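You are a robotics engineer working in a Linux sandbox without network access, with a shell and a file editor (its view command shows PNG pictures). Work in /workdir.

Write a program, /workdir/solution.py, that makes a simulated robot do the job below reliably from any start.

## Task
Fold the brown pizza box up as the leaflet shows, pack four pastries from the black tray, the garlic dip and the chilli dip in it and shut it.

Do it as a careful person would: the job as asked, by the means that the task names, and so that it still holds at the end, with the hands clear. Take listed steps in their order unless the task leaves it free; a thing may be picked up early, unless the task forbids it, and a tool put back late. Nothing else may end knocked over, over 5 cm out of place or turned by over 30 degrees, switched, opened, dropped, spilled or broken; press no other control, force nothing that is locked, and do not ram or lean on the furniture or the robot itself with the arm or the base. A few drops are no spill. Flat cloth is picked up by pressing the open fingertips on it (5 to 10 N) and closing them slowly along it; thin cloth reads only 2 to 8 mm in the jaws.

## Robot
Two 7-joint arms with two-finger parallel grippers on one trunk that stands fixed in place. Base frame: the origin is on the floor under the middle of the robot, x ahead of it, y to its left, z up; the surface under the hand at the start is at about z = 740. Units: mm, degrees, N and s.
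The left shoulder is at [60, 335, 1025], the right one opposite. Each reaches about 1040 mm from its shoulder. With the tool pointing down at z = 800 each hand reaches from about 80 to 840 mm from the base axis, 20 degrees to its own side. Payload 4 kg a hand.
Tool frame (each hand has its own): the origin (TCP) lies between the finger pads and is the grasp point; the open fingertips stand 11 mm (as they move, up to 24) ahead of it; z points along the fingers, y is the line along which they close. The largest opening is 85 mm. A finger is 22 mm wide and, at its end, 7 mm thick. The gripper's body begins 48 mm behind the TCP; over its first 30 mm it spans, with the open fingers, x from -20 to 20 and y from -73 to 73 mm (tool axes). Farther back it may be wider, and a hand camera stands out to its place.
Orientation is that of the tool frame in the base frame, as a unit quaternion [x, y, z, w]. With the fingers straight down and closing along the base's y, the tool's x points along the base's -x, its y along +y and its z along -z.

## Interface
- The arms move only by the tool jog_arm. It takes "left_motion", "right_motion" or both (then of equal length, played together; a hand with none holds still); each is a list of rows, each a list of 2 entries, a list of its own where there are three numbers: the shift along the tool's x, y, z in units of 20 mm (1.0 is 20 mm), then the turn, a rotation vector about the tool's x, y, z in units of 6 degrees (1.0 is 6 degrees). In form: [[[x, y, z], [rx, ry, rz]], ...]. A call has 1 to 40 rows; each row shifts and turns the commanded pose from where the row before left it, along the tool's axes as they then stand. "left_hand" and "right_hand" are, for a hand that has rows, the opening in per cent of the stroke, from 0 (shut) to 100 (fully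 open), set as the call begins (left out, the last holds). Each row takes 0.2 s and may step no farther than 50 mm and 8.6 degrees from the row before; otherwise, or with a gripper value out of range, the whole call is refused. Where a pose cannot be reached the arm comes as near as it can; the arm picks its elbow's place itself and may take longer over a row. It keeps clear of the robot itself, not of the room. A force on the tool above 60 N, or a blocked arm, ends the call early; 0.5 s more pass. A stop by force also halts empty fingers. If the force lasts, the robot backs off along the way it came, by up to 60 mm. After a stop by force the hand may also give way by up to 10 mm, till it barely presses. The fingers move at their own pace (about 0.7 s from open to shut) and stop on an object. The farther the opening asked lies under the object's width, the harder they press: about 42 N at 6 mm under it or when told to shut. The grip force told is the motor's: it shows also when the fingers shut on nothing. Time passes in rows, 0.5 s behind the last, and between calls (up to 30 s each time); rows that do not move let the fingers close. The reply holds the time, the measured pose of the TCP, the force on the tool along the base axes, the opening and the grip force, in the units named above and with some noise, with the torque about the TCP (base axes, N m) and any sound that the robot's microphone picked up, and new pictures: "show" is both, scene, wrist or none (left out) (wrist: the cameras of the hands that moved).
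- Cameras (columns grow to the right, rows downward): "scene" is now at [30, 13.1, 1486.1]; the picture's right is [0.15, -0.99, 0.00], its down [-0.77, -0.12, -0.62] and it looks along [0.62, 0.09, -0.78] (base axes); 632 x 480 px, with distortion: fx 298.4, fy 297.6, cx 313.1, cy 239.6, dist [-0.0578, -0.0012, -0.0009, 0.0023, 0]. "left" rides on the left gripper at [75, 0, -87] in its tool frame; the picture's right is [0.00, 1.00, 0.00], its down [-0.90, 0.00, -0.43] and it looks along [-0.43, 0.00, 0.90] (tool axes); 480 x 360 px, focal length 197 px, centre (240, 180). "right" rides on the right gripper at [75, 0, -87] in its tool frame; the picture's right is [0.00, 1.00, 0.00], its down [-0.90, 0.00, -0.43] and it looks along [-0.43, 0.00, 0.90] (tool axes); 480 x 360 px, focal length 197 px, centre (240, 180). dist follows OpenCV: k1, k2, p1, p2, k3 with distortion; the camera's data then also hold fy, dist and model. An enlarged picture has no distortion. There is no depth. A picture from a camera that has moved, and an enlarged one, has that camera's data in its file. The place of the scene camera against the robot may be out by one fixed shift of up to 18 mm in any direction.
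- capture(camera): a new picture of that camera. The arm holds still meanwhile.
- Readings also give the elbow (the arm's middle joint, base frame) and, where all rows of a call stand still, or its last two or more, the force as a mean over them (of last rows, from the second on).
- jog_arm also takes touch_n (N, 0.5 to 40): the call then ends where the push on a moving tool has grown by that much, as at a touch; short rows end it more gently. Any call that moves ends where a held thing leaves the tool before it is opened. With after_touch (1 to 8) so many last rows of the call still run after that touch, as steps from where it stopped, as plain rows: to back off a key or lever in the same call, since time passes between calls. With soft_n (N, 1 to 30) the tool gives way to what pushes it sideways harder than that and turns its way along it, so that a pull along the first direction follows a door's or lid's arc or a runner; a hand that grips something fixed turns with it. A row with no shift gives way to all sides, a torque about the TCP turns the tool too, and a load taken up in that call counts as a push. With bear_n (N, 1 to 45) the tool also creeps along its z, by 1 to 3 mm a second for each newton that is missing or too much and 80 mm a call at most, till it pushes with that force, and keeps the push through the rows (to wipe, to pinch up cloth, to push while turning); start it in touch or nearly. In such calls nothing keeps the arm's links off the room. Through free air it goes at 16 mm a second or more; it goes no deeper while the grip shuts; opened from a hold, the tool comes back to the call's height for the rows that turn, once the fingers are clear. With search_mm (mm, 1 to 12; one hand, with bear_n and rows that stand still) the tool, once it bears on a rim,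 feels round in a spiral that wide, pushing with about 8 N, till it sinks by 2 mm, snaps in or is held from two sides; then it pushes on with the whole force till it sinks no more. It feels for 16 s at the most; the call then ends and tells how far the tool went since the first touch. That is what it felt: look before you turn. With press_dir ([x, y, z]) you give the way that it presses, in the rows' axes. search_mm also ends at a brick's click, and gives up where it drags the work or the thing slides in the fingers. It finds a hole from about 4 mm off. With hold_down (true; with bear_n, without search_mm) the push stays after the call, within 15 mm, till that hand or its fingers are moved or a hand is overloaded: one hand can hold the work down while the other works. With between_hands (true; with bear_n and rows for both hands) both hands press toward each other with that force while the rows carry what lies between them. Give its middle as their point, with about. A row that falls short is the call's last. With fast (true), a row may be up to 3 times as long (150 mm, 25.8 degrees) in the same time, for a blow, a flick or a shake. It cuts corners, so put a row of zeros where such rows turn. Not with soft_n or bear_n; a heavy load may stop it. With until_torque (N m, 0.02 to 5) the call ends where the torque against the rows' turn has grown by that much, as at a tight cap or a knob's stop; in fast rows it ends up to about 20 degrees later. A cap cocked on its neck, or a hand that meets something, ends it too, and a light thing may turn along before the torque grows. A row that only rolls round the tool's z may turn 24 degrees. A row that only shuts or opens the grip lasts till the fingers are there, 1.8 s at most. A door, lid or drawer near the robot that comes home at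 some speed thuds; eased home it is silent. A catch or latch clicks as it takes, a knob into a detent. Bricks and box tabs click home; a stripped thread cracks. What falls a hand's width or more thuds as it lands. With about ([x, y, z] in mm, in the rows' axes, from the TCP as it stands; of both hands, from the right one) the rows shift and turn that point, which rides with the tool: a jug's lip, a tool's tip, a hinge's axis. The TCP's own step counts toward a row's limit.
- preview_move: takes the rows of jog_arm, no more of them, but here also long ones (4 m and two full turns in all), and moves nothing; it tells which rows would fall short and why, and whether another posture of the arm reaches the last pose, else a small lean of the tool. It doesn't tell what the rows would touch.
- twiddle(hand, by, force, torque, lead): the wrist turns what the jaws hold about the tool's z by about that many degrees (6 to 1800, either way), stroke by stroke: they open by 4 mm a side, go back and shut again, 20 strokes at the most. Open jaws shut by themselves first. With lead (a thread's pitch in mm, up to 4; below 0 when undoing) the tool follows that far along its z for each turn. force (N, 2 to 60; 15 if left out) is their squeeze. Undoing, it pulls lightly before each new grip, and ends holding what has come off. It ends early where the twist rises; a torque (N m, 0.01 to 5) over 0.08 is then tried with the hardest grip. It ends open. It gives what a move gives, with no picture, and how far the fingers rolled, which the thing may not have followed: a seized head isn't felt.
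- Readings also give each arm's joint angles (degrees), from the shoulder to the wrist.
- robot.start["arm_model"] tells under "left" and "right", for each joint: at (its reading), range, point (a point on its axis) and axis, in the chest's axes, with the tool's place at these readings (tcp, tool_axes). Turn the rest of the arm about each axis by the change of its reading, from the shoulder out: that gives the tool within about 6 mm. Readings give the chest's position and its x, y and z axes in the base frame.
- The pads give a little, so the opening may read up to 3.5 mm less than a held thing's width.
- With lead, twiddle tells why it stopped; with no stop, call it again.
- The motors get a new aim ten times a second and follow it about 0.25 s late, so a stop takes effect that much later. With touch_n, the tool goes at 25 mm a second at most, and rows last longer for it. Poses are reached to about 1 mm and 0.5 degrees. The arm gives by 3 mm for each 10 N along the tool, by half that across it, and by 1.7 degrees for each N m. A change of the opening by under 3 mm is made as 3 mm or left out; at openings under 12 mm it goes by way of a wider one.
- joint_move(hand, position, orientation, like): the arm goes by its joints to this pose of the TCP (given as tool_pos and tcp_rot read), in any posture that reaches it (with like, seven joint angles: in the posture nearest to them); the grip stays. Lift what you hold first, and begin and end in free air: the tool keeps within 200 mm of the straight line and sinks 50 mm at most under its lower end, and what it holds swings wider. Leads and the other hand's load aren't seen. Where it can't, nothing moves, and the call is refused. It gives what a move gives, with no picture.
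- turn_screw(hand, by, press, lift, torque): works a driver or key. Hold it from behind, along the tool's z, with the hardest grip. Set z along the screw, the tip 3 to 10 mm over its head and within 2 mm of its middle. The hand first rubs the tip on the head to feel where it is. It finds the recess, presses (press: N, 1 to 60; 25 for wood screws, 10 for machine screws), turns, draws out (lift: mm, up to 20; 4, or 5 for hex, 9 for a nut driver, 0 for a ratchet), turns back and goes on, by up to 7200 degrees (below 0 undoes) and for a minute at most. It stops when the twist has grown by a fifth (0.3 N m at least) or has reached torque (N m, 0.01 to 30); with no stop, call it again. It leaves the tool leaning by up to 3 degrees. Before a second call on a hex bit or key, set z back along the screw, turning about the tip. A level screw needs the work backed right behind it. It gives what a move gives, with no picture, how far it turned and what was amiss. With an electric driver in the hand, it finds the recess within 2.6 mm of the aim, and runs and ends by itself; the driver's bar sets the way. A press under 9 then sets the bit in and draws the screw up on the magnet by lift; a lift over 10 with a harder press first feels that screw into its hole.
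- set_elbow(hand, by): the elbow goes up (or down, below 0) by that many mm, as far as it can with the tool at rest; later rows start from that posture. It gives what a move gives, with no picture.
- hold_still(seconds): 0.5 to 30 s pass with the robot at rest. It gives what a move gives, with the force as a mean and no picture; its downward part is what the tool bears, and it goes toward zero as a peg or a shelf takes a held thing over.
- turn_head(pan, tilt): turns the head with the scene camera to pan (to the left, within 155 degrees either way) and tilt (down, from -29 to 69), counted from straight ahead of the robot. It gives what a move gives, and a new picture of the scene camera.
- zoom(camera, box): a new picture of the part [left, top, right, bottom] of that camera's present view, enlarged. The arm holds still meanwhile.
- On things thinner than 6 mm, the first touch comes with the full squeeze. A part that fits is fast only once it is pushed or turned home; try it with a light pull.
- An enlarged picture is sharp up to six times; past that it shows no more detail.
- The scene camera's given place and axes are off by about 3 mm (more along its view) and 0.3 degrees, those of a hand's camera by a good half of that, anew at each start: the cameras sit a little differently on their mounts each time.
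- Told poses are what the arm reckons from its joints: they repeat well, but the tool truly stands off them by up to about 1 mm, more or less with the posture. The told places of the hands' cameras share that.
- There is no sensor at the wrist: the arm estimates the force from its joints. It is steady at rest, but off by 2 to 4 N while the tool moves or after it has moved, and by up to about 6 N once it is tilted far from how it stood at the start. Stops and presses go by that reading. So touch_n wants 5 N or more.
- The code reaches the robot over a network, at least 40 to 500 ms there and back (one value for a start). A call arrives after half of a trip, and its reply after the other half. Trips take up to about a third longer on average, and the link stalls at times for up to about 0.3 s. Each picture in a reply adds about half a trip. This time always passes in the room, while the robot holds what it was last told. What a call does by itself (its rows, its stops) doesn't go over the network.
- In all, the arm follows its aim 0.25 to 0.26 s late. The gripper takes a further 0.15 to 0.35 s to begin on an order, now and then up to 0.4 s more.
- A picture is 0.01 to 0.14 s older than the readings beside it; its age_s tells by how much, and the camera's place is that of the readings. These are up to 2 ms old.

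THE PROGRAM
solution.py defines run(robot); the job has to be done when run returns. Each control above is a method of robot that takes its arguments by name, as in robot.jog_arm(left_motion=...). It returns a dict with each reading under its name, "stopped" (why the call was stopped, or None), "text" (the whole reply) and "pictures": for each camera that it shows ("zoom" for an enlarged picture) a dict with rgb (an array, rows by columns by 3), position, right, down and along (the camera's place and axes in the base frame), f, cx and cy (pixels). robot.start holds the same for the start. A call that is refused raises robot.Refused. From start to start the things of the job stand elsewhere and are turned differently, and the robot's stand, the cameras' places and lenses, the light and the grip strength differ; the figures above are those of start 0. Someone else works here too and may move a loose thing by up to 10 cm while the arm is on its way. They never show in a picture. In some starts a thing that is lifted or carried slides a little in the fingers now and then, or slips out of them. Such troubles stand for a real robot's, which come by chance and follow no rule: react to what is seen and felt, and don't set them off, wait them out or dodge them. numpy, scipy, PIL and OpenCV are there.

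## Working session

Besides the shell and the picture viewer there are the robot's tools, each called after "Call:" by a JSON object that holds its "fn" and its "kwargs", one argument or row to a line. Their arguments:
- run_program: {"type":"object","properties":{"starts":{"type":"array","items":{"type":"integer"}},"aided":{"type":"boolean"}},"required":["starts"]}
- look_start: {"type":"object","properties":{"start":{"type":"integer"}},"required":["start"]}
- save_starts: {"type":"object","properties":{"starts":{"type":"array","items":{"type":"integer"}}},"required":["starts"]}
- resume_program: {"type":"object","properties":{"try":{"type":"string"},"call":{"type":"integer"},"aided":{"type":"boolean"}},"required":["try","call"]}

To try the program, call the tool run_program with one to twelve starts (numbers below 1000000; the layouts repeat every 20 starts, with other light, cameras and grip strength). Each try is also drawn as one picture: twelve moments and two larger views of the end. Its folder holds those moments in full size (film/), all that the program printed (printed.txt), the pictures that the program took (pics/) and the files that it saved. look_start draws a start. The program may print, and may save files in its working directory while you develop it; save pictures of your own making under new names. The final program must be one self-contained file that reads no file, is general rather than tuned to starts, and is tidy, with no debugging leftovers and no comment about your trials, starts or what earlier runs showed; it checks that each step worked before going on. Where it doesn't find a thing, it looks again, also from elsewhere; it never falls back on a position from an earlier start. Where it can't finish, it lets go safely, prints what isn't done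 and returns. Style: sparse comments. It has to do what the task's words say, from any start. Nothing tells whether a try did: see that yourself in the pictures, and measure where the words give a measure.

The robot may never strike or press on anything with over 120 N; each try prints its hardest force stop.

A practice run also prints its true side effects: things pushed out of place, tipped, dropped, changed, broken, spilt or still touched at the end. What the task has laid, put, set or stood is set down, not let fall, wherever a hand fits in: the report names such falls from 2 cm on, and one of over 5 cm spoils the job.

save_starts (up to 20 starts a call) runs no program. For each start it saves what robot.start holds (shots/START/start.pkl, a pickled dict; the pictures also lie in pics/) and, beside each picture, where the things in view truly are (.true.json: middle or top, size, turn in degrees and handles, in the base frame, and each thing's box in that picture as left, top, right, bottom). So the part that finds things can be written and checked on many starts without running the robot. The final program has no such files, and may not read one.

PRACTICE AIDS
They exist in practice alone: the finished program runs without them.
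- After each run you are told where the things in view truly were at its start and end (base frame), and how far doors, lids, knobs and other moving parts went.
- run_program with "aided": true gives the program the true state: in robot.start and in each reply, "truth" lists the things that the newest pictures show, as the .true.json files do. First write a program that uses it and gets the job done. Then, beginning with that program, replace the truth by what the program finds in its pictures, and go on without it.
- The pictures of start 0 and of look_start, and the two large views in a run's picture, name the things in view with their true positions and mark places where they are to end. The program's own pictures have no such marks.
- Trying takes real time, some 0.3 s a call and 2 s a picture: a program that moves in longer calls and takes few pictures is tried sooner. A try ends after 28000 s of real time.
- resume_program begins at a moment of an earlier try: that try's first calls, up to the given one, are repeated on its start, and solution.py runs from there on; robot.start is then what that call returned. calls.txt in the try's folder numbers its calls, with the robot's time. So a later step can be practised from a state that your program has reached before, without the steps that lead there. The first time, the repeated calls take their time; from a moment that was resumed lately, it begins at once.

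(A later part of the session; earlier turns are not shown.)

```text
start 256: the program ran to its end; ended at 584 s after 261 calls; force stops 0; side effects: none; picture: runs/088_start256/film.png
truly, at the start (base frame, mm): brown pizza box middle [566.0, 49.0, 741.0], turned 146.0 degrees; pastry middle [598.0, 335.0, 755.0], turned -103.0 degrees; brown pizza box inside top [565.0, 47.0, 743.0], turned 146.0 degrees; pastry middle [664.0, 319.0, 755.0], turned -100.0 degrees; pastry middle [532.0, 351.0, 755.0], turned -106.0 degrees; pastry middle [466.0, 367.0, 755.0], turned -109.0 degrees; garlic dip middle [638.0, -383.0, 756.0], turned 58.0 degrees; chilli dip middle [714.0, -431.0, 756.0], turned 58.0 degrees; brown pizza box left lid wing middle [542.0, -192.0, 741.0], turned to 0.0 degrees (shut 90.0, open 0.0); brown pizza box back wall middle [505.0, -40.0, 741.0], turned to -0.0 degrees (shut 90.0, open 0.0); brown pizza box left back ear middle [611.0, -111.0, 741.0], turned to 0.0 degrees (shut 90.0, open 0.0); brown pizza box lid middle [448.0, -124.0, 741.0], turned to -0.0 degrees (shut 90.0, open 0.0); brown pizza box lid flap middle [393.0, -204.0, 741.0], turned to 0.0 degrees (shut 90.0, open 0.0); brown pizza box left side middle [671.0, -23.0, 741.0], turned to 0.0 degrees (shut 90.0, open 0.0); brown pizza box right front ear middle [522.0, 209.0, 741.0], turned to -0.0 degrees (shut 90.0, open 0.0); brown pizza box right lid wing middle [350.0, -61.0, 741.0], turned to 0.0 degrees (shut 90.0, open 0.0)
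truly, at the end (base frame, mm): brown pizza box middle [560.0, 40.0, 741.0], turned -177.0 degrees; pastry middle [598.0, 335.0, 755.0], turned -103.0 degrees; brown pizza box inside top [560.0, 39.0, 743.0], turned -177.0 degrees; pastry middle [664.0, 319.0, 755.0], turned -100.0 degrees; pastry middle [532.0, 351.0, 755.0], turned -106.0 degrees; pastry middle [466.0, 367.0, 755.0], turned -109.0 degrees; garlic dip middle [638.0, -383.0, 756.0], turned 58.0 degrees; chilli dip middle [714.0, -431.0, 756.0], turned 58.0 degrees; brown pizza box wall top middle [556.0, 119.0, 793.0], turned to 85.5 degrees (shut 90.0, open 0.0); brown pizza box inner wall middle [556.0, 115.0, 768.0], turned to 93.6 degrees (shut 90.0, open 0.0); brown pizza box front wall middle [556.0, 122.0, 767.0], turned to 89.5 degrees (shut 90.0, open 0.0); brown pizza box right front ear middle [484.0, 115.0, 767.0], turned to 89.6 degrees (shut 90.0, open 0.0); brown pizza box left lid wing middle [683.0, -102.0, 828.0], turned to -0.6 degrees (shut 90.0, open 0.0); brown pizza box lid flap middle [568.0, -126.0, 920.0], turned to 1.2 degrees (shut 90.0, open 0.0); brown pizza box right side middle [458.0, 35.0, 767.0], turned to 90.0 degrees (shut 90.0, open 0.0); brown pizza box left side middle [661.0, 45.0, 767.0], turned to 89.5 degrees (shut 90.0, open 0.0)
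truly, parts that move: brown pizza box left lid wing turns from 90 (shut) to 0 (open) degrees: 0 at the start, -0.6 to 0.1 on the way, -0.6 at the end; brown pizza box back wall turns from 90 (shut) to 0 (open) degrees: -0 at the start, -0 to 15.3 on the way, 8.6 at the end; brown pizza box left back ear turns from 90 (shut) to 0 (open) degrees: 0 at the start, -39.6 to 142.6 on the way, 82.3 at the end; brown pizza box lid turns from 90 (shut) to 0 (open) degrees: -0 at the start, -1.2 to 131.5 on the way, 131.5 at the end; brown pizza box lid flap turns from 90 (shut) to 0 (open) degrees: 0 at the start, 0 to 1.2 on the way, 1.2 at the end; brown pizza box left side turns from 90 (shut) to 0 (open) degrees: 0 at the start, 0 to 149.4 on the way, 89.5 at the end; brown pizza box right front ear turns from 90 (shut) to 0 (open) degrees: -0 at the start, -64.3 to 145 on the way, 89.6 at the end; brown pizza box right lid wing turns from 90 (shut) to 0 (open) degrees: 0 at the start, 0 to 1.4 on the way, 1.3 at the end
Could not crease the lid: the far wing is not between the fingers. Not done: crease the lid; fold the near wing; fold the far wing; fold the flap; stand the box up; pack a pastry; pack a pastry; pack a pastry; pack a pastry; pack a garlic dip; pack a chilli dip; shut the lid.

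start 257: the program ran to its end; ended at 863 s after 385 calls; force stops 0; side effects: none; picture: runs/088_start257/film.png
truly, at the start (base frame, mm): brown pizza box middle [500.0, -62.0, 741.0], turned 155.0 degrees; pastry middle [540.0, 266.0, 755.0], turned -81.0 degrees; brown pizza box inside top [499.0, -64.0, 743.0], turned 155.0 degrees; pastry middle [738.0, 313.0, 755.0], turned -72.0 degrees; pastry middle [672.0, 297.0, 755.0], turned -75.0 degrees; pastry middle [606.0, 282.0, 755.0], turned -78.0 degrees; garlic dip middle [602.0, -491.0, 756.0], turned 109.0 degrees; chilli dip middle [687.0, -462.0, 756.0], turned 109.0 degrees; brown pizza box left lid wing middle [517.0, -304.0, 741.0], turned to 0.0 degrees (shut 90.0, open 0.0); brown pizza box left back ear middle [571.0, -212.0, 741.0], turned to 0.0 degrees (shut 90.0, open 0.0); brown pizza box lid middle [413.0, -252.0, 741.0], turned to -0.0 degrees (shut 90.0, open 0.0); brown pizza box back wall middle [455.0, -160.0, 741.0], turned to -0.0 degrees (shut 90.0, open 0.0); brown pizza box lid flap middle [372.0, -341.0, 741.0], turned to 0.0 degrees (shut 90.0, open 0.0); brown pizza box left side middle [616.0, -115.0, 741.0], turned to 0.0 degrees (shut 90.0, open 0.0); white tray middle [645.0, -477.0, 745.0], turned 109.0 degrees; brown pizza box right lid wing middle [305.0, -206.0, 741.0], turned to 0.0 degrees (shut 90.0, open 0.0)
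truly, at the end (base frame, mm): brown pizza box middle [510.0, -57.0, 741.0], turned -179.0 degrees; pastry middle [459.0, -87.0, 754.0], turned 0.0 degrees; brown pizza box inside top [510.0, -59.0, 743.0], turned -179.0 degrees; pastry middle [457.0, -29.0, 754.0], turned -90.0 degrees; pastry middle [507.0, -26.0, 754.0], turned -90.0 degrees; pastry middle [560.0, -27.0, 754.0], turned -90.0 degrees; brown pizza box wall top middle [509.0, 21.0, 793.0], turned to 84.5 degrees (shut 90.0, open 0.0); brown pizza box front wall middle [508.0, 25.0, 767.0], turned to 89.5 degrees (shut 90.0, open 0.0); brown pizza box inner wall middle [509.0, 17.0, 768.0], turned to 94.7 degrees (shut 90.0, open 0.0); brown pizza box lid flap middle [509.0, 13.0, 765.0], turned to 85.0 degrees (shut 90.0, open 0.0); white tray middle [645.0, -477.0, 745.0], turned 109.0 degrees; black tray middle [639.0, 289.0, 745.0], turned -76.0 degrees; brown pizza box lid middle [510.0, -64.0, 789.0], turned to 94.8 degrees (shut 90.0, open 0.0); brown pizza box left side middle [611.0, -56.0, 767.0], turned to 89.9 degrees (shut 90.0, open 0.0); brown pizza box left lid wing middle [605.0, -61.0, 770.0], turned to 96.5 degrees (shut 90.0, open 0.0); brown pizza box right side middle [408.0, -59.0, 767.0], turned to 90.2 degrees (shut 90.0, open 0.0)
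truly, parts that move: brown pizza box left lid wing turns from 90 (shut) to 0 (open) degrees: 0 at the start, 0 to 162.8 on the way, 96.5 at the end; brown pizza box left back ear turns from 90 (shut) to 0 (open) degrees: 0 at the start, -65.6 to 149 on the way, 89.5 at the end; brown pizza box lid turns from 90 (shut) to 0 (open) degrees: -0 at the start, -1 to 94.8 on the way, 94.8 at the end; brown pizza box back wall turns from 90 (shut) to 0 (open) degrees: -0 at the start, -0.2 to 91 on the way, 87.7 at the end; brown pizza box lid flap turns from 90 (shut) to 0 (open) degrees: 0 at the start, 0 to 112.5 on the way, 85 at the end; brown pizza box left side turns from 90 (shut) to 0 (open) degrees: 0 at the start, 0 to 156.9 on the way, 89.9 at the end; brown pizza box right lid wing turns from 90 (shut) to 0 (open) degrees: 0 at the start, 0 to 163 on the way, 96.6 at the end; brown pizza box front wall turns from 90 (shut) to 0 (open) degrees: -0 at the start, -0.9 to 90.5 on the way, 89.5 at the end
The box is folded, packed and shut.

start 258: the program ran to its end; ended at 899 s after 395 calls; force stops 0; side effects: none; picture: runs/088_start258/film.png
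truly, at the start (base frame, mm): brown pizza box middle [454.0, -78.0, 741.0], turned -5.0 degrees; pastry middle [417.0, 380.0, 755.0], turned 108.0 degrees; brown pizza box inside top [454.0, -76.0, 743.0], turned -5.0 degrees; pastry middle [615.0, 429.0, 755.0], turned 99.0 degrees; pastry middle [549.0, 413.0, 755.0], turned 102.0 degrees; pastry middle [483.0, 396.0, 755.0], turned 105.0 degrees; garlic dip middle [447.0, -390.0, 756.0], turned 115.0 degrees; chilli dip middle [529.0, -352.0, 756.0], turned 115.0 degrees; brown pizza box lid flap middle [482.0, 228.0, 741.0], turned to 0.0 degrees (shut 90.0, open 0.0); brown pizza box front wall middle [444.0, -185.0, 741.0], turned to -0.0 degrees (shut 90.0, open 0.0); brown pizza box wall top middle [441.0, -213.0, 741.0], turned to -0.0 degrees (shut 90.0, open 0.0); black tray middle [516.0, 405.0, 745.0], turned 104.0 degrees; brown pizza box inner wall middle [439.0, -242.0, 741.0], turned to -0.0 degrees (shut 90.0, open 0.0); brown pizza box left side middle [327.0, -66.0, 741.0], turned to 0.0 degrees (shut 90.0, open 0.0); brown pizza box left front ear middle [317.0, -173.0, 741.0], turned to -0.0 degrees (shut 90.0, open 0.0); brown pizza box right side middle [580.0, -89.0, 741.0], turned to 0.0 degrees (shut 90.0, open 0.0)
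truly, at the end (base frame, mm): brown pizza box middle [480.0, -84.0, 741.0], turned 2.0 degrees; pastry middle [420.0, -56.0, 754.0], turned -179.0 degrees; brown pizza box inside top [480.0, -82.0, 743.0], turned 2.0 degrees; pastry middle [429.0, -115.0, 754.0], turned 91.0 degrees; pastry middle [479.0, -113.0, 754.0], turned 91.0 degrees; pastry middle [529.0, -113.0, 754.0], turned 92.0 degrees; brown pizza box wall top middle [483.0, -163.0, 793.0], turned to 84.2 degrees (shut 90.0, open 0.0); white tray middle [488.0, -371.0, 745.0], turned 115.0 degrees; brown pizza box front wall middle [483.0, -166.0, 767.0], turned to 89.5 degrees (shut 90.0, open 0.0); black tray middle [516.0, 405.0, 745.0], turned 104.0 degrees; brown pizza box inner wall middle [482.0, -159.0, 768.0], turned to 94.9 degrees (shut 90.0, open 0.0); brown pizza box lid flap middle [482.0, -154.0, 769.0], turned to 86.3 degrees (shut 90.0, open 0.0); brown pizza box lid middle [479.0, -77.0, 791.0], turned to 93.4 degrees (shut 90.0, open 0.0); brown pizza box left lid wing middle [384.0, -84.0, 771.0], turned to 95.3 degrees (shut 90.0, open 0.0); brown pizza box right lid wing middle [573.0, -76.0, 772.0], turned to 98.8 degrees (shut 90.0, open 0.0); brown pizza box left side middle [378.0, -88.0, 767.0], turned to 90.2 degrees (shut 90.0, open 0.0)
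truly, parts that move: brown pizza box lid flap turns from 90 (shut) to 0 (open) degrees: 0 at the start, 0 to 118.5 on the way, 86.3 at the end; brown pizza box front wall turns from 90 (shut) to 0 (open) degrees: -0 at the start, -2.2 to 90.5 on the way, 89.5 at the end; brown pizza box wall top turns from 90 (shut) to 0 (open) degrees: -0 at the start, -0.4 to 94.6 on the way, 84.2 at the end; brown pizza box inner wall turns from 90 (shut) to 0 (open) degrees: -0 at the start, -0.1 to 109.1 on the way, 94.9 at the end; brown pizza box left side turns from 90 (shut) to 0 (open) degrees: 0 at the start, -4 to 156.9 on the way, 90.2 at the end; brown pizza box left front ear turns from 90 (shut) to 0 (open) degrees: -0 at the start, -65.6 to 144 on the way, 89.6 at the end; brown pizza box right side turns from 90 (shut) to 0 (open) degrees: 0 at the start, 0 to 157.4 on the way, 90.2 at the end; brown pizza box right front ear turns from 90 (shut) to 0 (open) degrees: -0 at the start, -67.3 to 141.8 on the way, 89.6 at the end
The box is folded, packed and shut.

start 259: the program ran to its end; ended at 803 s after 379 calls; force stops 0; side effects: none; picture: runs/088_start259/film.png
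truly, at the start (base frame, mm): brown pizza box middle [547.0, 7.0, 741.0], turned 164.0 degrees; pastry middle [432.0, 323.0, 755.0], turned -110.0 degrees; brown pizza box inside top [546.0, 5.0, 743.0], turned 164.0 degrees; pastry middle [497.0, 305.0, 755.0], turned -107.0 degrees; pastry middle [628.0, 269.0, 755.0], turned -101.0 degrees; pastry middle [563.0, 287.0, 755.0], turned -104.0 degrees; garlic dip middle [485.0, -518.0, 756.0], turned -164.0 degrees; chilli dip middle [461.0, -432.0, 756.0], turned -164.0 degrees; black tray middle [530.0, 296.0, 745.0], turned -105.0 degrees; brown pizza box right front ear middle [455.0, 146.0, 741.0], turned to -0.0 degrees (shut 90.0, open 0.0); brown pizza box inner wall middle [593.0, 164.0, 741.0], turned to -0.0 degrees (shut 90.0, open 0.0); brown pizza box back wall middle [516.0, -96.0, 741.0], turned to -0.0 degrees (shut 90.0, open 0.0); brown pizza box right back ear middle [395.0, -60.0, 741.0], turned to 0.0 degrees (shut 90.0, open 0.0); brown pizza box right lid wing middle [375.0, -164.0, 741.0], turned to 0.0 degrees (shut 90.0, open 0.0); brown pizza box lid middle [488.0, -194.0, 741.0], turned to 0.0 degrees (shut 90.0, open 0.0); brown pizza box wall top middle [585.0, 137.0, 741.0], turned to -0.0 degrees (shut 90.0, open 0.0)
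truly, at the end (base frame, mm): brown pizza box middle [503.0, 18.0, 741.0], turned 180.0 degrees; pastry middle [449.0, -13.0, 754.0], turned 179.0 degrees; brown pizza box inside top [503.0, 16.0, 743.0], turned 180.0 degrees; pastry middle [451.0, 46.0, 754.0], turned -91.0 degrees; pastry middle [500.0, 48.0, 754.0], turned -92.0 degrees; pastry middle [553.0, 45.0, 754.0], turned -91.0 degrees; black tray middle [530.0, 296.0, 745.0], turned -105.0 degrees; brown pizza box wall top middle [503.0, 96.0, 793.0], turned to 87.4 degrees (shut 90.0, open 0.0); white tray middle [473.0, -475.0, 745.0], turned -164.0 degrees; brown pizza box front wall middle [503.0, 100.0, 767.0], turned to 89.4 degrees (shut 90.0, open 0.0); brown pizza box inner wall middle [503.0, 92.0, 768.0], turned to 91.8 degrees (shut 90.0, open 0.0); brown pizza box lid flap middle [503.0, 89.0, 766.0], turned to 86.9 degrees (shut 90.0, open 0.0); brown pizza box lid middle [503.0, 12.0, 790.0], turned to 93.1 degrees (shut 90.0, open 0.0); brown pizza box left lid wing middle [597.0, 14.0, 770.0], turned to 98.3 degrees (shut 90.0, open 0.0); brown pizza box right lid wing middle [407.0, 15.0, 770.0], turned to 95.2 degrees (shut 90.0, open 0.0); brown pizza box left side middle [604.0, 18.0, 767.0], turned to 89.5 degrees (shut 90.0, open 0.0)
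truly, parts that move: brown pizza box right front ear turns from 90 (shut) to 0 (open) degrees: -0 at the start, -59.1 to 144.6 on the way, 89.6 at the end; brown pizza box inner wall turns from 90 (shut) to 0 (open) degrees: -0 at the start, -0 to 110 on the way, 91.8 at the end; brown pizza box back wall turns from 90 (shut) to 0 (open) degrees: -0 at the start, -0 to 91.1 on the way, 88.9 at the end; brown pizza box right back ear turns from 90 (shut) to 0 (open) degrees: 0 at the start, -59.1 to 147.4 on the way, 89.5 at the end; brown pizza box right lid wing turns from 90 (shut) to 0 (open) degrees: 0 at the start, -0.1 to 160.8 on the way, 95.2 at the end; brown pizza box lid turns from 90 (shut) to 0 (open) degrees: 0 at the start, -1.2 to 93.1 on the way, 93.1 at the end; brown pizza box wall top turns from 90 (shut) to 0 (open) degrees: -0 at the start, -0.1 to 97.4 on the way, 87.4 at the end; brown pizza box right side turns from 90 (shut) to 0 (open) degrees: 0 at the start, 0 to 154.8 on the way, 89.5 at the end
The box is folded, packed and shut.
```

```bash
cd /workdir && ls runs/088_start253 runs/088_start253/pics | head -80 && tail -45 runs/088_start253/calls.txt | cut -c1-170
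```

```text
runs/088_start253:
calls.txt
film
film.png
pics
printed.txt
solution.py

runs/088_start253/pics:
000_left.json
000_left.png
000_right.json
000_right.png
000_scene.json
000_scene.png
005_scene.json
005_scene.png
006_zoom.json
006_zoom.png
007_zoom.json
007_zoom.png
009_zoom.json
009_zoom.png
012_zoom.json
012_zoom.png
013_zoom.json
013_zoom.png
016_zoom.json
016_zoom.png
017_zoom.json
017_zoom.png
019_zoom.json
019_zoom.png
027_zoom.json
027_zoom.png
029_zoom.json
029_zoom.png
036_zoom.json
036_zoom.png
046_zoom.json
046_zoom.png
054_zoom.json
054_zoom.png
057_zoom.json
057_zoom.png
063_zoom.json
063_zoom.png
080_zoom.json
080_zoom.png
092_zoom.json
092_zoom.png
095_zoom.json
095_zoom.png
112_zoom.json
112_zoom.png
129_zoom.json
129_zoom.png
133_zoom.json
133_zoom.png
146_zoom.json
146_zoom.png
160_zoom.json
160_zoom.png
161_zoom.json
161_zoom.png
163_zoom.json
163_zoom.png
164_zoom.json
164_zoom.png
171_zoom.json
171_zoom.png
172_zoom.json
172_zoom.png
179_zoom.json
179_zoom.png
180_zoom.json
180_zoom.png
186_zoom.json
186_zoom.png
187_zoom.json
119 269.0 s jog_arm
120 270.1 s jog_arm
121 271.3 s jog_arm
122 272.4 s jog_arm
123 273.5 s jog_arm
124 274.5 s jog_arm
125 277.0 s jog_arm
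126 279.5 s jog_arm
127 282.8 s jog_arm
128 282.9 s zoom
129 283.9 s zoom
130 290.3 s jog_arm
131 290.3 s zoom
132 291.3 s zoom
133 297.8 s jog_arm
134 298.5 s jog_arm
135 300.1 s jog_arm
136 300.8 s jog_arm
137 302.2 s jog_arm
138 302.2 s zoom
139 303.2 s zoom
140 309.6 s jog_arm
141 310.3 s jog_arm
142 312.6 s jog_arm
143 313.4 s jog_arm
144 314.3 s jog_arm
145 314.4 s zoom
146 315.4 s zoom
147 322.1 s jog_arm
148 322.9 s jog_arm
149 324.4 s jog_arm
150 325.1 s jog_arm
151 326.1 s jog_arm
152 326.1 s zoom
153 327.2 s zoom
154 333.8 s jog_arm
155 336.9 s jog_arm
156 338.6 s jog_arm
157 340.1 s jog_arm
158 340.1 s zoom
159 341.2 s zoom
160 348.5 s jog_arm
161 349.2 s jog_arm
162 350.8 s jog_arm
163 352.7 s jog_arm
```

View /workdir/runs/088_start253/film.png

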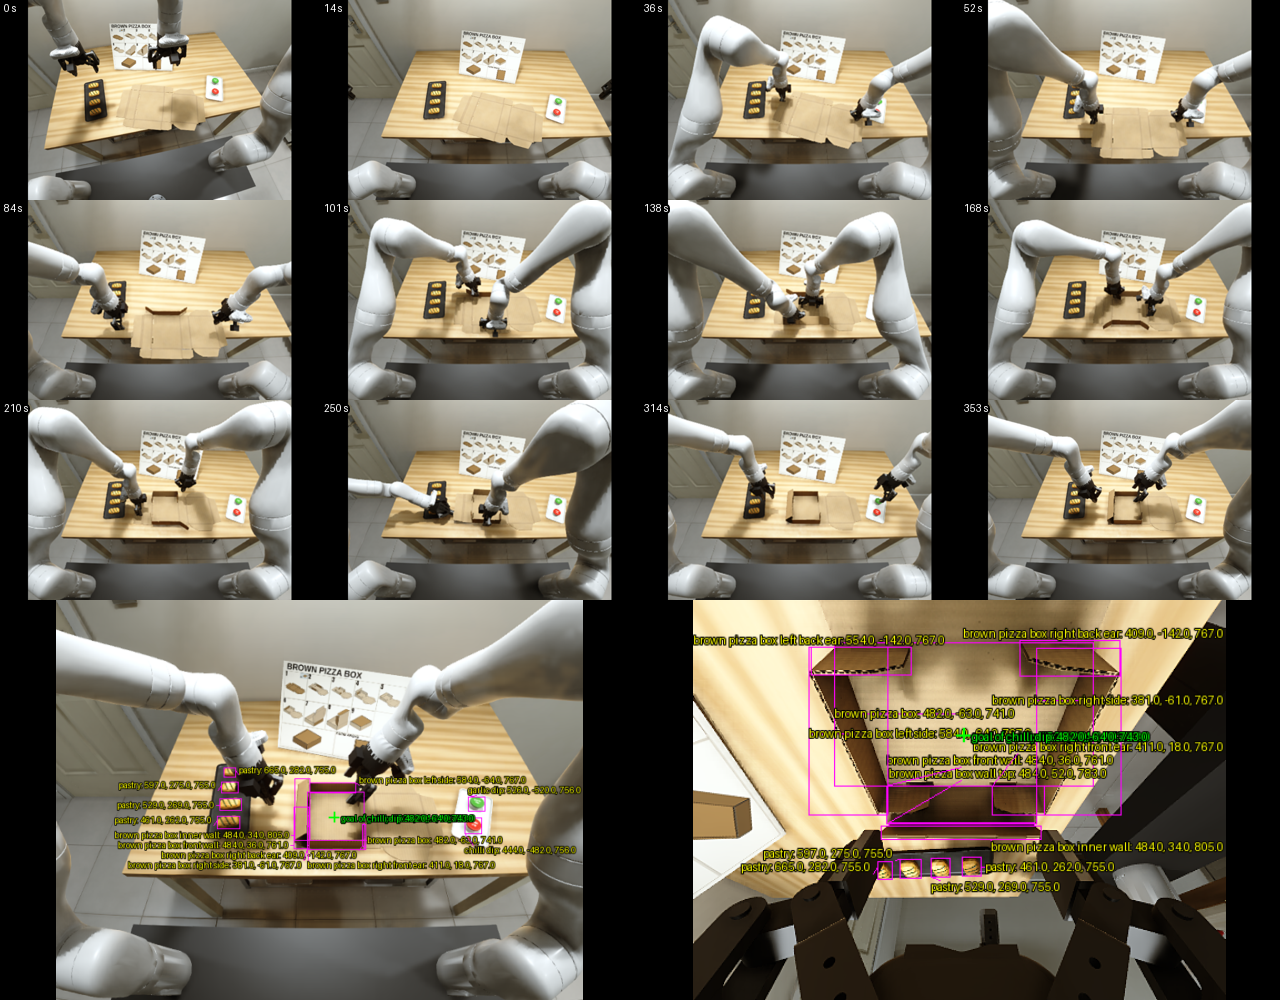

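```bash
cd /workdir && sed -n 1,400p src/d_job.py
```

```text
ALL = list(PANELS)
EARS = [name for name in ALL if name.endswith(' ear')]
OUTLINE = np.vstack([EDGES[name][0] for name in ALL])
# What must be clear of other things while the walls are folded, and while the lid is: card and fingers.
WALLS_ROOM = np.vstack([OUTLINE, dotted(V(-55, 202, 0), V(-25, 202, 0)), dotted(V(165, -130, 0), V(165, 130, 0))])
LID_ROOM = np.vstack([OUTLINE[OUTLINE[:, 1] < -135], dotted(V(-20, -365, 0), V(20, -365, 0)),
                      dotted(V(-105, 110, 0), V(105, 110, 0)), dotted(V(170, -270, 0), V(170, 90, 0))])
KINDS = ('pastry', 'garlic dip', 'chilli dip')
# Kind, x, y and the hand's azimuth in the box.
SLOTS = (('pastry', -54, -32, 0), ('pastry', -50, 28, 90), ('pastry', 0, 28, 90), ('pastry', 50, 28, 90),
         ('garlic dip', 50, -44, 90), ('chilli dip', 2, -44, 0))


class Leaf:
    """A panel that a closed hand pushes round its crease from outside."""

    def __init__(self, box, crease, out, size, height=0):
        self.box, self.crease, self.out, self.size = box, V(*crease, CARD / 2 + height), V(*out, 0), size

    def along(self, angle):
        return self.out * cos(angle) + Z * sin(angle)

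    def inward(self, angle):
        return self.box.vec(*self.along(angle + 90))

    def finger(self, angle, azimuth, lean, depth=14):
        """The pose at which the fingers touch the panel at this angle, reaching `depth` past its edge."""
        R = orient(azimuth, *lean)

        def half(direction):
            return 11 * abs(R[:, 0] @ direction) + 7 * abs(R[:, 1] @ direction)
        face = max(angle, heading(-V(R[:, 2] @ self.out, R[2, 2])))
        normal = self.along(face + 90)
        edge = self.crease + self.size * self.along(angle) - CARD / 2 * self.along(angle + 90) - half(normal) * normal
        if angle < 90:
            depth = min(depth, (edge[2] - half(Z) - 3) / sin(face))
        return self.box.pose(edge - depth * self.along(face), azimuth, lean)


def fingers(thing, azimuth, opening):
    """Points on the table that open fingers cover round a thing."""
    across = [side * (opening / 2 + more) for side in (1, -1) for more in (0, 9)]
    points = V(*itertools.product((-11, 0, 11), across, [0]))
    return thing[:2] + (points @ rot(Z, azimuth).T)[:, :2]


def turnable(hand, azimuths):
    """These azimuths as the wrist can reach them."""
    azimuths = [wrap(azimuth + 30 * SIDE[hand]) - 30 * SIDE[hand] for azimuth in azimuths]
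    return [azimuth for azimuth in azimuths if -185 <= azimuth * SIDE[hand] <= 125]


def breadth(kind, thing, endways=False):
    """How wide a thing is between the fingers."""
    if kind == 'pastry':
        return 66 if endways else (36, 23, 36)[int(thing[3])]
    return 40.5 if thing[3] == UPSIDE_DOWN else 44


def rolling(kind, thing, azimuth, lean, height):
    """The pose that holds a thing by its middle, with the wrist leaning away from the camera's side."""
    return pose((*thing[:2], TABLE + height), azimuth, -lean * V(cos(azimuth), sin(azimuth)),
                (0, 0, tips(breadth(kind, thing, True)) - 4))


class Job:
    def __init__(self, robot):
        self.arms = Arms(robot)
        self.head = self.fix = self.view = self.box = self.edge = self.room = self.lost = self.gripped = None
        self.angles, self.overfold, self.packed, self.misses = {}, {}, [], 0
        self.retry = self.last_try = False

    @property
    def hands(self):
        """The hand by the front wall and the hand by the lid."""
        return HANDS[::self.box.front]

    def angle(self, name):
        return self.angles.get(name, 0)

    def scene(self, point, half):
        size = V(1, .75) * min(310, self.head.f * half / ((point - self.head.eye) @ self.head.axes[2]))
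        middle = np.clip(self.head.project(point), size, V(*self.head.rgb.shape[1::-1]) - size)
        window = np.r_[middle - size, middle + size].astype(int).tolist()
        return View(self.arms.call('zoom', camera='scene', box=window)['pictures']['zoom'], self.fix)

    def park(self):
        for hand in sorted(HANDS, key=lambda hand: -SIDE[hand] * self.arms.aim[hand][1]):
            self.arms.swing(hand, V(330, 520 * SIDE[hand], 1080, 0, 0, 0))

    def aside(self):
        """Takes both hands out of the camera's way."""
        ways, height = {}, TABLE + max(130, corners(self.angles, ALL)[:, 2].max() + 55)
        for hand, y in zip(self.hands, (210, -400 if self.angle('front') else -250)):
            aim = self.arms.aim[hand]
            ways[hand] = [within_reach(hand, shift(aim, max(0, height - aim[2]) * Z)),
                          np.r_[self.box.point(0, y)[:2], height, aim[3], 0, 10 * SIDE[hand]]]
        self.arms.go(ways)

    def survey(self):
        """Finds the blank, the table's edge and what stands round it; sets the scene camera by the hands' cameras."""
        arms, self.fix = self.arms, None
        self.park()
        self.head = View(arms.call('turn_head', pan=0, tilt=55)['pictures']['scene'])
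        for half, reach, turn in ((430, 180, 45), (600, 320, 90)):
            view = self.scene(V(480, -20, TABLE), half)
            seen, score, _ = max((fit(view, Frame(480, 0, 0, front), {}, ALL, reach, turn) for front in (1, -1)),
                                 key=lambda found: found[1])
            if score > .45:
                break
        middle = seen.point(0, -70)
        seen, _, lift = fit(self.scene(middle, 320), seen, {}, ALL, 12, 3, depth=True)
        table, close = self.scene(V(520, 0, TABLE), 760), []
        for turned in self.edge_hands(seen):
            arms.go({hand: [V(min(middle[0], 560), middle[1] + 130 * SIDE[hand], 1050,
                              -180 * SIDE[hand] * (hand == turned), 0, 0)] for hand in HANDS},
                    widths=dict.fromkeys(HANDS, 85))
            for hand in HANDS:
                left = 15 if (hand == 'left') == (hand == turned) else 145
                view = View(arms.call('zoom', camera=hand, box=[left, 0, left + 320, 240])['pictures']['zoom'])
                found = fit(view, seen, {}, ALL, 30, 1.5)[0]
                close.append(np.r_[found.centre[:2], found.yaw])
        close = np.array(close)
        if norm(close[:, :2] - close[:, :2].mean(0)).max() > 8:
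            raise Trouble('the cameras disagree on where the blank lies')
        self.box = Frame(*close.mean(0), seen.front)
        turn = rot(Z, self.box.yaw - seen.yaw)
        self.fix = turn, self.box.centre - turn @ (seen.centre + lift * Z)
        table.correct(self.fix)
        self.edge = table_edge(table)
        self.room = Room(table, self.edge)

    @staticmethod
    def edge_hands(box):
        """The hand that tips the blank over the table's edge, and the hand that folds the far side."""
        return HANDS[::1 if box.centre[1] < 40 else -1]

    def locate(self, unsure=()):
        """Finds the box again, by the panels whose angles are known; tells how far it has moved."""
        names = [name for name in ALL if not any(name in family(other) for other in unsure)]
        for reach, turn in ((110, 15), (200, 45)):
            self.view = self.scene(self.box.point(0, -70), reach + 200)
            near = fit(self.view, self.box, self.angles, names, 16, 3)
            far = fit(self.view, self.box, self.angles, names, reach, turn)
            box, score, _ = far if far[1] > 1.2 * near[1] else near
            moved = norm(box.centre - self.box.centre) + 2 * abs(box.yaw - self.box.yaw)
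            if score > (.18 if moved < 25 else .32):
                self.box = box
                return moved
        raise Trouble('the box was not found')

    def measure(self, names, ranges):
        self.angles = gauge(self.view, self.box, self.angles, ranges, names)

    def measure_panel(self, name):
        """An upright panel shows by its fluted edge, a low one by its outline."""
        angles = gauge(self.view, self.box, self.angles, {name: np.arange(50, 116.)}, [name], crest)
        if crest(self.view, self.box, angles, [name]) < .28:
            return self.measure(family(name), {name: np.arange(0, 53, 2.)})
        for ear in family(name)[1:]:
            angles = gauge(self.view, self.box, angles, {ear: np.arange(-60, 120, 2.)}, [ear], crest)
        self.angles = angles

    def measure_lid(self):
        """Finds out whether the box stands on its floor or lies on its lid, and how far the back wall is up."""
        start, known, found = self.box, self.angles, []
        for tipped, unsure in ((0, ['back']), (1, ['front', 'far side', 'near side'])):
            self.box, self.angles = start, {**known, 'floor': tipped * known['back']}
            with contextlib.suppress(Trouble):
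                self.locate(unsure)
                trials = [{**known, 'floor': tipped * back, 'back': back} for back in np.arange(0, 66, .75)]
                angles = max(trials, key=lambda trial: match(self.view, self.box, trial, ALL)
                             - .003 * abs(trial['back'] - known['back']))
                found.append((match(self.view, self.box, angles, ALL), self.box, angles))
        if not found:
            raise Trouble('the box was not found')
        _, self.box, self.angles = max(found, key=lambda entry: entry[0])

    def demand(self, name, wanted, needed):
        """Checks a crease; one that sprang back too far is folded further the next time."""
        angle = self.angle(name)
        if angle < (needed if self.last_try else wanted):
            if angle > needed - 20:
                self.overfold[name] = min(14, self.overfold.get(name, 0) + (wanted + 3 - angle) / .6)
            raise Trouble(f'the {name} stands at {angle:.0f} degrees')

    def hover(self, hand, make, width=None, unsure=()):
        """Keeps the hand at the pose make(box) until the box is seen to lie still."""
        for _ in range(3):
            self.arms.move(hand, make(self.box), width=width)
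            if self.locate(unsure) < 8:
                return
        raise Trouble('the box keeps moving')

    def hold(self, hand, box, spot, azimuth, lean, force=28, width=85):
        """Presses the card on the table with open fingers."""
        tool = box.pose((*spot, CARD), azimuth, lean, (0, 0, tips(width)))
        self.arms.move(hand, shift(tool, 90 * Z), width=width)
        self.arms.move(hand, shift(tool, 8 * Z))
        self.arms.move(hand, self.arms.pressing(hand, tool, -force * Z), step=5)
        return tool

    def unhold(self, hand, tool, height=100):
        self.arms.move(hand, tool, shift(tool, 3 * Z), *[shift(tool, z * Z) for z in (6, 20, height)],
                       width=min(85, self.arms.width(hand) + 4))

    def pinch(self, hand, make, opening, least, most, unsure=(), closed=0):
        self.hover(hand, lambda box: drawn_back(make(box), 70), opening, unsure)
        tool = make(self.box)
        self.arms.move(hand, tool, step=25)
        self.arms.grip(hand, closed, 4)
        self.arms.taken_at[hand] = tool
        if not least < self.arms.width(hand) < most:
            raise Trouble('the wall is not between the fingers')

    def push_over(self, hand, leaf, azimuth, lean, start, end, forces, seconds, back):
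        """Folds a panel well past where it is to stay, lets the crease set and eases off."""
        arms = self.arms
        arms.move(hand, *[arms.pressing(hand, leaf.finger(angle, azimuth, lean),
                                        np.interp(angle, (start, 130, max(end, 131)), forces) * leaf.inward(angle))
                          for angle in np.linspace(start, end, 16)], step=10)
        arms.wait(seconds)
        way = [leaf.finger(angle, azimuth, lean) for angle in np.linspace(end - 10, back, 7)]
        arms.move(hand, *way, shift(way[-1], 20 * Z), shift(way[-1], 80 * Z), step=30)

    def bend(self, hand, name, leaf, azimuth, lean, end, forces, seconds, back):
        """Comes down outside a panel that already stands up a little, and folds it."""
        start = max(20, self.angle(name) - 15)
        outside = shift(leaf.finger(start, azimuth, lean), 12 * leaf.box.vec(*leaf.out))
        self.arms.move(hand, shift(outside, 75 * Z), outside, width=0)
        self.push_over(hand, leaf, azimuth, lean, start, end + self.overfold.get(name, 0), forces, seconds, back)

    def free_place(self, start, outline, xs, yaw=0):
        """The frame with the most room for this outline that the box can slide to."""
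        def worth(frame):
            between = start.moved(*(frame.centre - start.centre)[:2] / 2, (frame.yaw - start.yaw) / 2)
            return (min(20, self.room.clearance(frame.place(outline))) - .03 * abs(frame.centre[1] - start.centre[1])
                    + .5 * min(5, self.room.clearance(between.place(outline))) - .04 * abs(frame.centre[0] - 480))
        return max((Frame(x, start.centre[1] + y, yaw, start.front) for x in xs for y in span(130, 4)), key=worth)

    def work_place(self, outline):
        return self.free_place(self.box, outline, self.edge + 152 + np.arange(0, 160, 6))

    def slide_to_edge(self):
        """Drags the flat blank with both hands until its near side overhangs the table."""
        arms, holder, gap = self.arms, self.edge_hands(self.box)[0], self.edge - PLATE
        x, slack = 153 + max(self.edge - 115, PLATE + .17 * gap), np.clip(.11 * gap, 3.5, 7)

        def finger(hand, frame, height=0):
            point = frame.point(45, 165 if hand == self.hands[0] else -290, CARD + height)
            return pose(point, SIDE[holder] * (90 if hand == holder else 180))

        def hover(frame, *heights):
            return {hand: [finger(hand, frame, height) for height in heights] for hand in HANDS}

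        def press(frames, force):
            return {hand: [arms.pressing(hand, finger(hand, frame), force) for frame in frames] for hand in HANDS}
        for _ in range(8):
            arms.go(hover(self.box, 35), widths=dict.fromkeys(HANDS, 0))
            if self.locate() > 12:
                continue
            start, way = self.box, [self.box]
            for share in (.35, .7, 1):
                way.append(self.free_place(way[-1], OUTLINE, [x + (1 - share) * (start.centre[0] - x)],
                                           (1 - share) * start.yaw))
            off = way[-1].centre - start.centre
            if abs(off[0]) < slack and abs(off[1]) < 14 and abs(start.yaw) < .3 * slack:
                return arms.go(hover(start, 100))
            way = [start.moved(*1.1 * (frame.centre - start.centre)[:2], 1.1 * (frame.yaw - start.yaw))
                   for frame in way[1:]]
            arms.go(hover(start, 6))
            arms.go(press([start], -9 * Z), step=4)
            arms.go(press(way, -9 * Z + 3 * unit(off)), step=9)
            arms.go(hover(way[-1], 3, 20), step=8)
            self.box = start.moved(*off[:2], -start.yaw)
        raise Trouble("the blank does not slide to the table's edge")

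    def far_side(self):
        """Rocks the blank on the table's edge, so that a finger fits under its far side, and folds that."""
        arms, flat = self.arms, self.angle('far side') < 12
        if flat:
            self.slide_to_edge()
        holder, folder = self.edge_hands(self.box)
        mirror, lever = SIDE[holder], min(30, self.edge - PLATE - 17)

        def side():
            return Leaf(self.box.facing(mirror), (101.5, -30), (1, 0), 51)

        def rocker(lean):
            edge = V(self.edge, self.box.centre[1] + 35 * mirror, TABLE)
            return pose(edge + rot(Y, min(lean, 0)) @ V(95.5 - lever, 0, CARD), 90 * mirror, (lean, 4 * mirror),
                        (11, 49.5 * mirror, tips(85)))
        lean = easiest(folder, [(26, -k) for k in range(14, 40, 2)],
                       lambda lean: [shift(side().finger(35, 180, lean), 30 * X)])
        held, under = rocker(4), side().finger(36, 180, lean, 22)
        if flat:
            arms.go({holder: [shift(rocker(-16), 70 * Z), shift(rocker(-16), 14 * Z)],
                     folder: [shift(under, V(24, 0, 90))]}, widths={holder: 85, folder: 0})
            arms.move(holder, arms.pressing(holder, rocker(-16), -8 * Z), step=2.5)
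            arms.move(folder, shift(under, 24 * X))
            arms.move(folder, under, step=6)
            if arms.force(folder) > 9:
                raise Trouble('the finger does not get under the far side')
            stages = ((-13, 14, 37, 0), (-10, 26, 38, 4), (-5, 34, 41, 7), (0, 36, 43, 8), (4, 36, 45, 8))
            arms.go({holder: [arms.pressing(holder, rocker(tilt), -load * Z) for tilt, load, _, _ in stages],
                     folder: [arms.pressing(folder, side().finger(angle, 180, lean, 20), push * side().inward(50))
                              for _, _, angle, push in stages]}, step=3, turn=1.5)
            self.locate(['far side'])
            self.push_over(folder, side(), 180, lean, 48, 150, (7, 6, 24), 8, 75)
        else:
            arms.move(holder, shift(held, 90 * Z), shift(held, 8 * Z), width=85)
            arms.move(holder, arms.pressing(holder, held, -36 * Z), step=5)
            self.bend(folder, 'far side', side(), 180, lean, 150, (3, 6, 24), 8, 75)
        self.unhold(holder, held)
        self.aside()
        self.locate(['far side'])
        self.measure_panel('far side')
        self.demand('far side', 83, 76)

    def lift_near_side(self):
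        """Carries the blank back onto the table by its far side, and tilts it while the near side is held flat."""
        arms, (front, back) = self.arms, self.hands

        def jaws(box, tilt=0, lean=0, height=0):
            corner = V(-101.5 + 203 * cos(tilt), 40, 203 * sin(tilt) + height)
            return box.pose(corner + 22 * V(sin(lean), 0, cos(lean)), 90, (lean, 18))
        goal = self.work_place(WALLS_ROOM)
        arms.go({front: [shift(jaws(self.box), 90 * Z)], back: [goal.pose((-60, -200, 140), 180, (0, -10))]},
                widths={front: 50, back: 85})
        self.pinch(front, lambda box: shift(jaws(box), 2 * X), 50, 1, 8)
        arms.move(front, jaws(self.box, height=2), jaws(goal, height=2), jaws(goal), step=12, turn=3)
        self.box = goal
        self.locate()
        box, slip = self.box, jaws(goal) - jaws(self.box)
        held = self.hold(back, box, (-122, -35), 180, (0, -2), 25)
        arc = [jaws(box, tilt, -.35 * tilt) + slip for tilt in np.linspace(0, 46, 9)]
        arms.move(front, *arc[1:], step=14)
        arms.wait(6)
        self.unhold(back, held, 60)
        arms.move(back, shift(held, box.vec(-10, -40, 110)))
        arms.move(front, *arc[-2::-1], step=14)
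        arms.release(front, 50)
        arms.rise(front, 80)
        self.angles['near side'] = 24

    def near_side(self):
        if self.angle('near side') < 14:
            self.lift_near_side()
        holder, folder = HANDS[::1 if self.box.centre[1] > 0 else -1]

        def side():
            return Leaf(self.box.facing(SIDE[holder]), (-101.5, -45), (-1, 0), 51)
        lean = easiest(folder, [(-12, -k) for k in (15, 10, 5)],
                       lambda lean: [shift(side().finger(20, 0, lean), -12 * X)])
        self.aside()
        self.arms.go({holder: [side().box.pose((15, 25, 110), 0, (3, 2))],
                      folder: [shift(side().finger(20, 0, lean), 100 * Z)]})
        self.locate(['near side'])
        held = self.hold(holder, side().box, (15, 25), 0, (3, 2))
        self.bend(folder, 'near side', side(), 0, lean, 149, (1, 5, 24), 8, 75)
        self.unhold(holder, held)
        self.aside()
        self.locate(['near side'])
        self.measure_panel('near side')
        self.demand('near side', 83, 76)

    def fold_ear(self, hand, name, sx, sy):
        def finger(angle, lean=0):
            along, ahead = V(-sx * sin(angle), sy * cos(angle), 0), V(-sx * cos(angle), -sy * sin(angle), 0)
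            half = 11 * abs(ahead[0]) + 8 * abs(ahead[1])
            crease = V(104 * sx, 79 * sy, np.interp(angle, (55, 100), (18, 26)))
            return self.box.pose(crease + 35 * along - (half + CARD / 2) * ahead, 0, (lean, 3 * sy))
        start, end = min(self.angle(name), 70) - 32, 149 + self.overfold.get(name, 0) / 2
        lean = easiest(hand, LEANS,
                       lambda lean: [finger(start, lean), finger(0, lean), shift(finger(start, lean), 55 * Z)])
        self.arms.move(hand, shift(finger(start, lean), 55 * Z), finger(start, lean), width=0)
        self.arms.move(hand, *[finger(angle, lean) for angle in np.linspace(start + 12, end, 15)], step=12)
        self.arms.wait(4)
        way = [finger(angle, lean) for angle in np.linspace(end - 15, 50, 6)]
        self.arms.move(hand, *way, shift(way[-1], 20 * Z), shift(way[-1], 55 * Z), step=30)

    def ears(self):
        for (end, sy), (folder, holder) in zip((('front', 1), ('back', -1)), (self.hands, self.hands[::-1])):
            todo = [(f'{where} {end} ear', sx) for where, sx in (('far', 1), ('near', -1))
                    if self.angle(f'{where} {end} ear') < 70]
            if todo:
                self.arms.go({folder: [self.box.pose((40, 130 * sy, 100), 0, (0, 8 * sy))],
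                              holder: [self.box.pose((0, -140 * sy, 100), 90, (0, -8 * sy))]},
                             widths={folder: 0, holder: 85})
                self.locate()
                held = self.hold(holder, self.box, (0, -140 * sy), 90, (0, -8 * sy), 20)
                for name, sx in todo:
                    self.fold_ear(folder, name, sx, sy)
                    self.angles[name] = 84
                self.unhold(holder, held)
        self.aside()
        self.locate(EARS)
        for side in ('far side', 'near side'):
```

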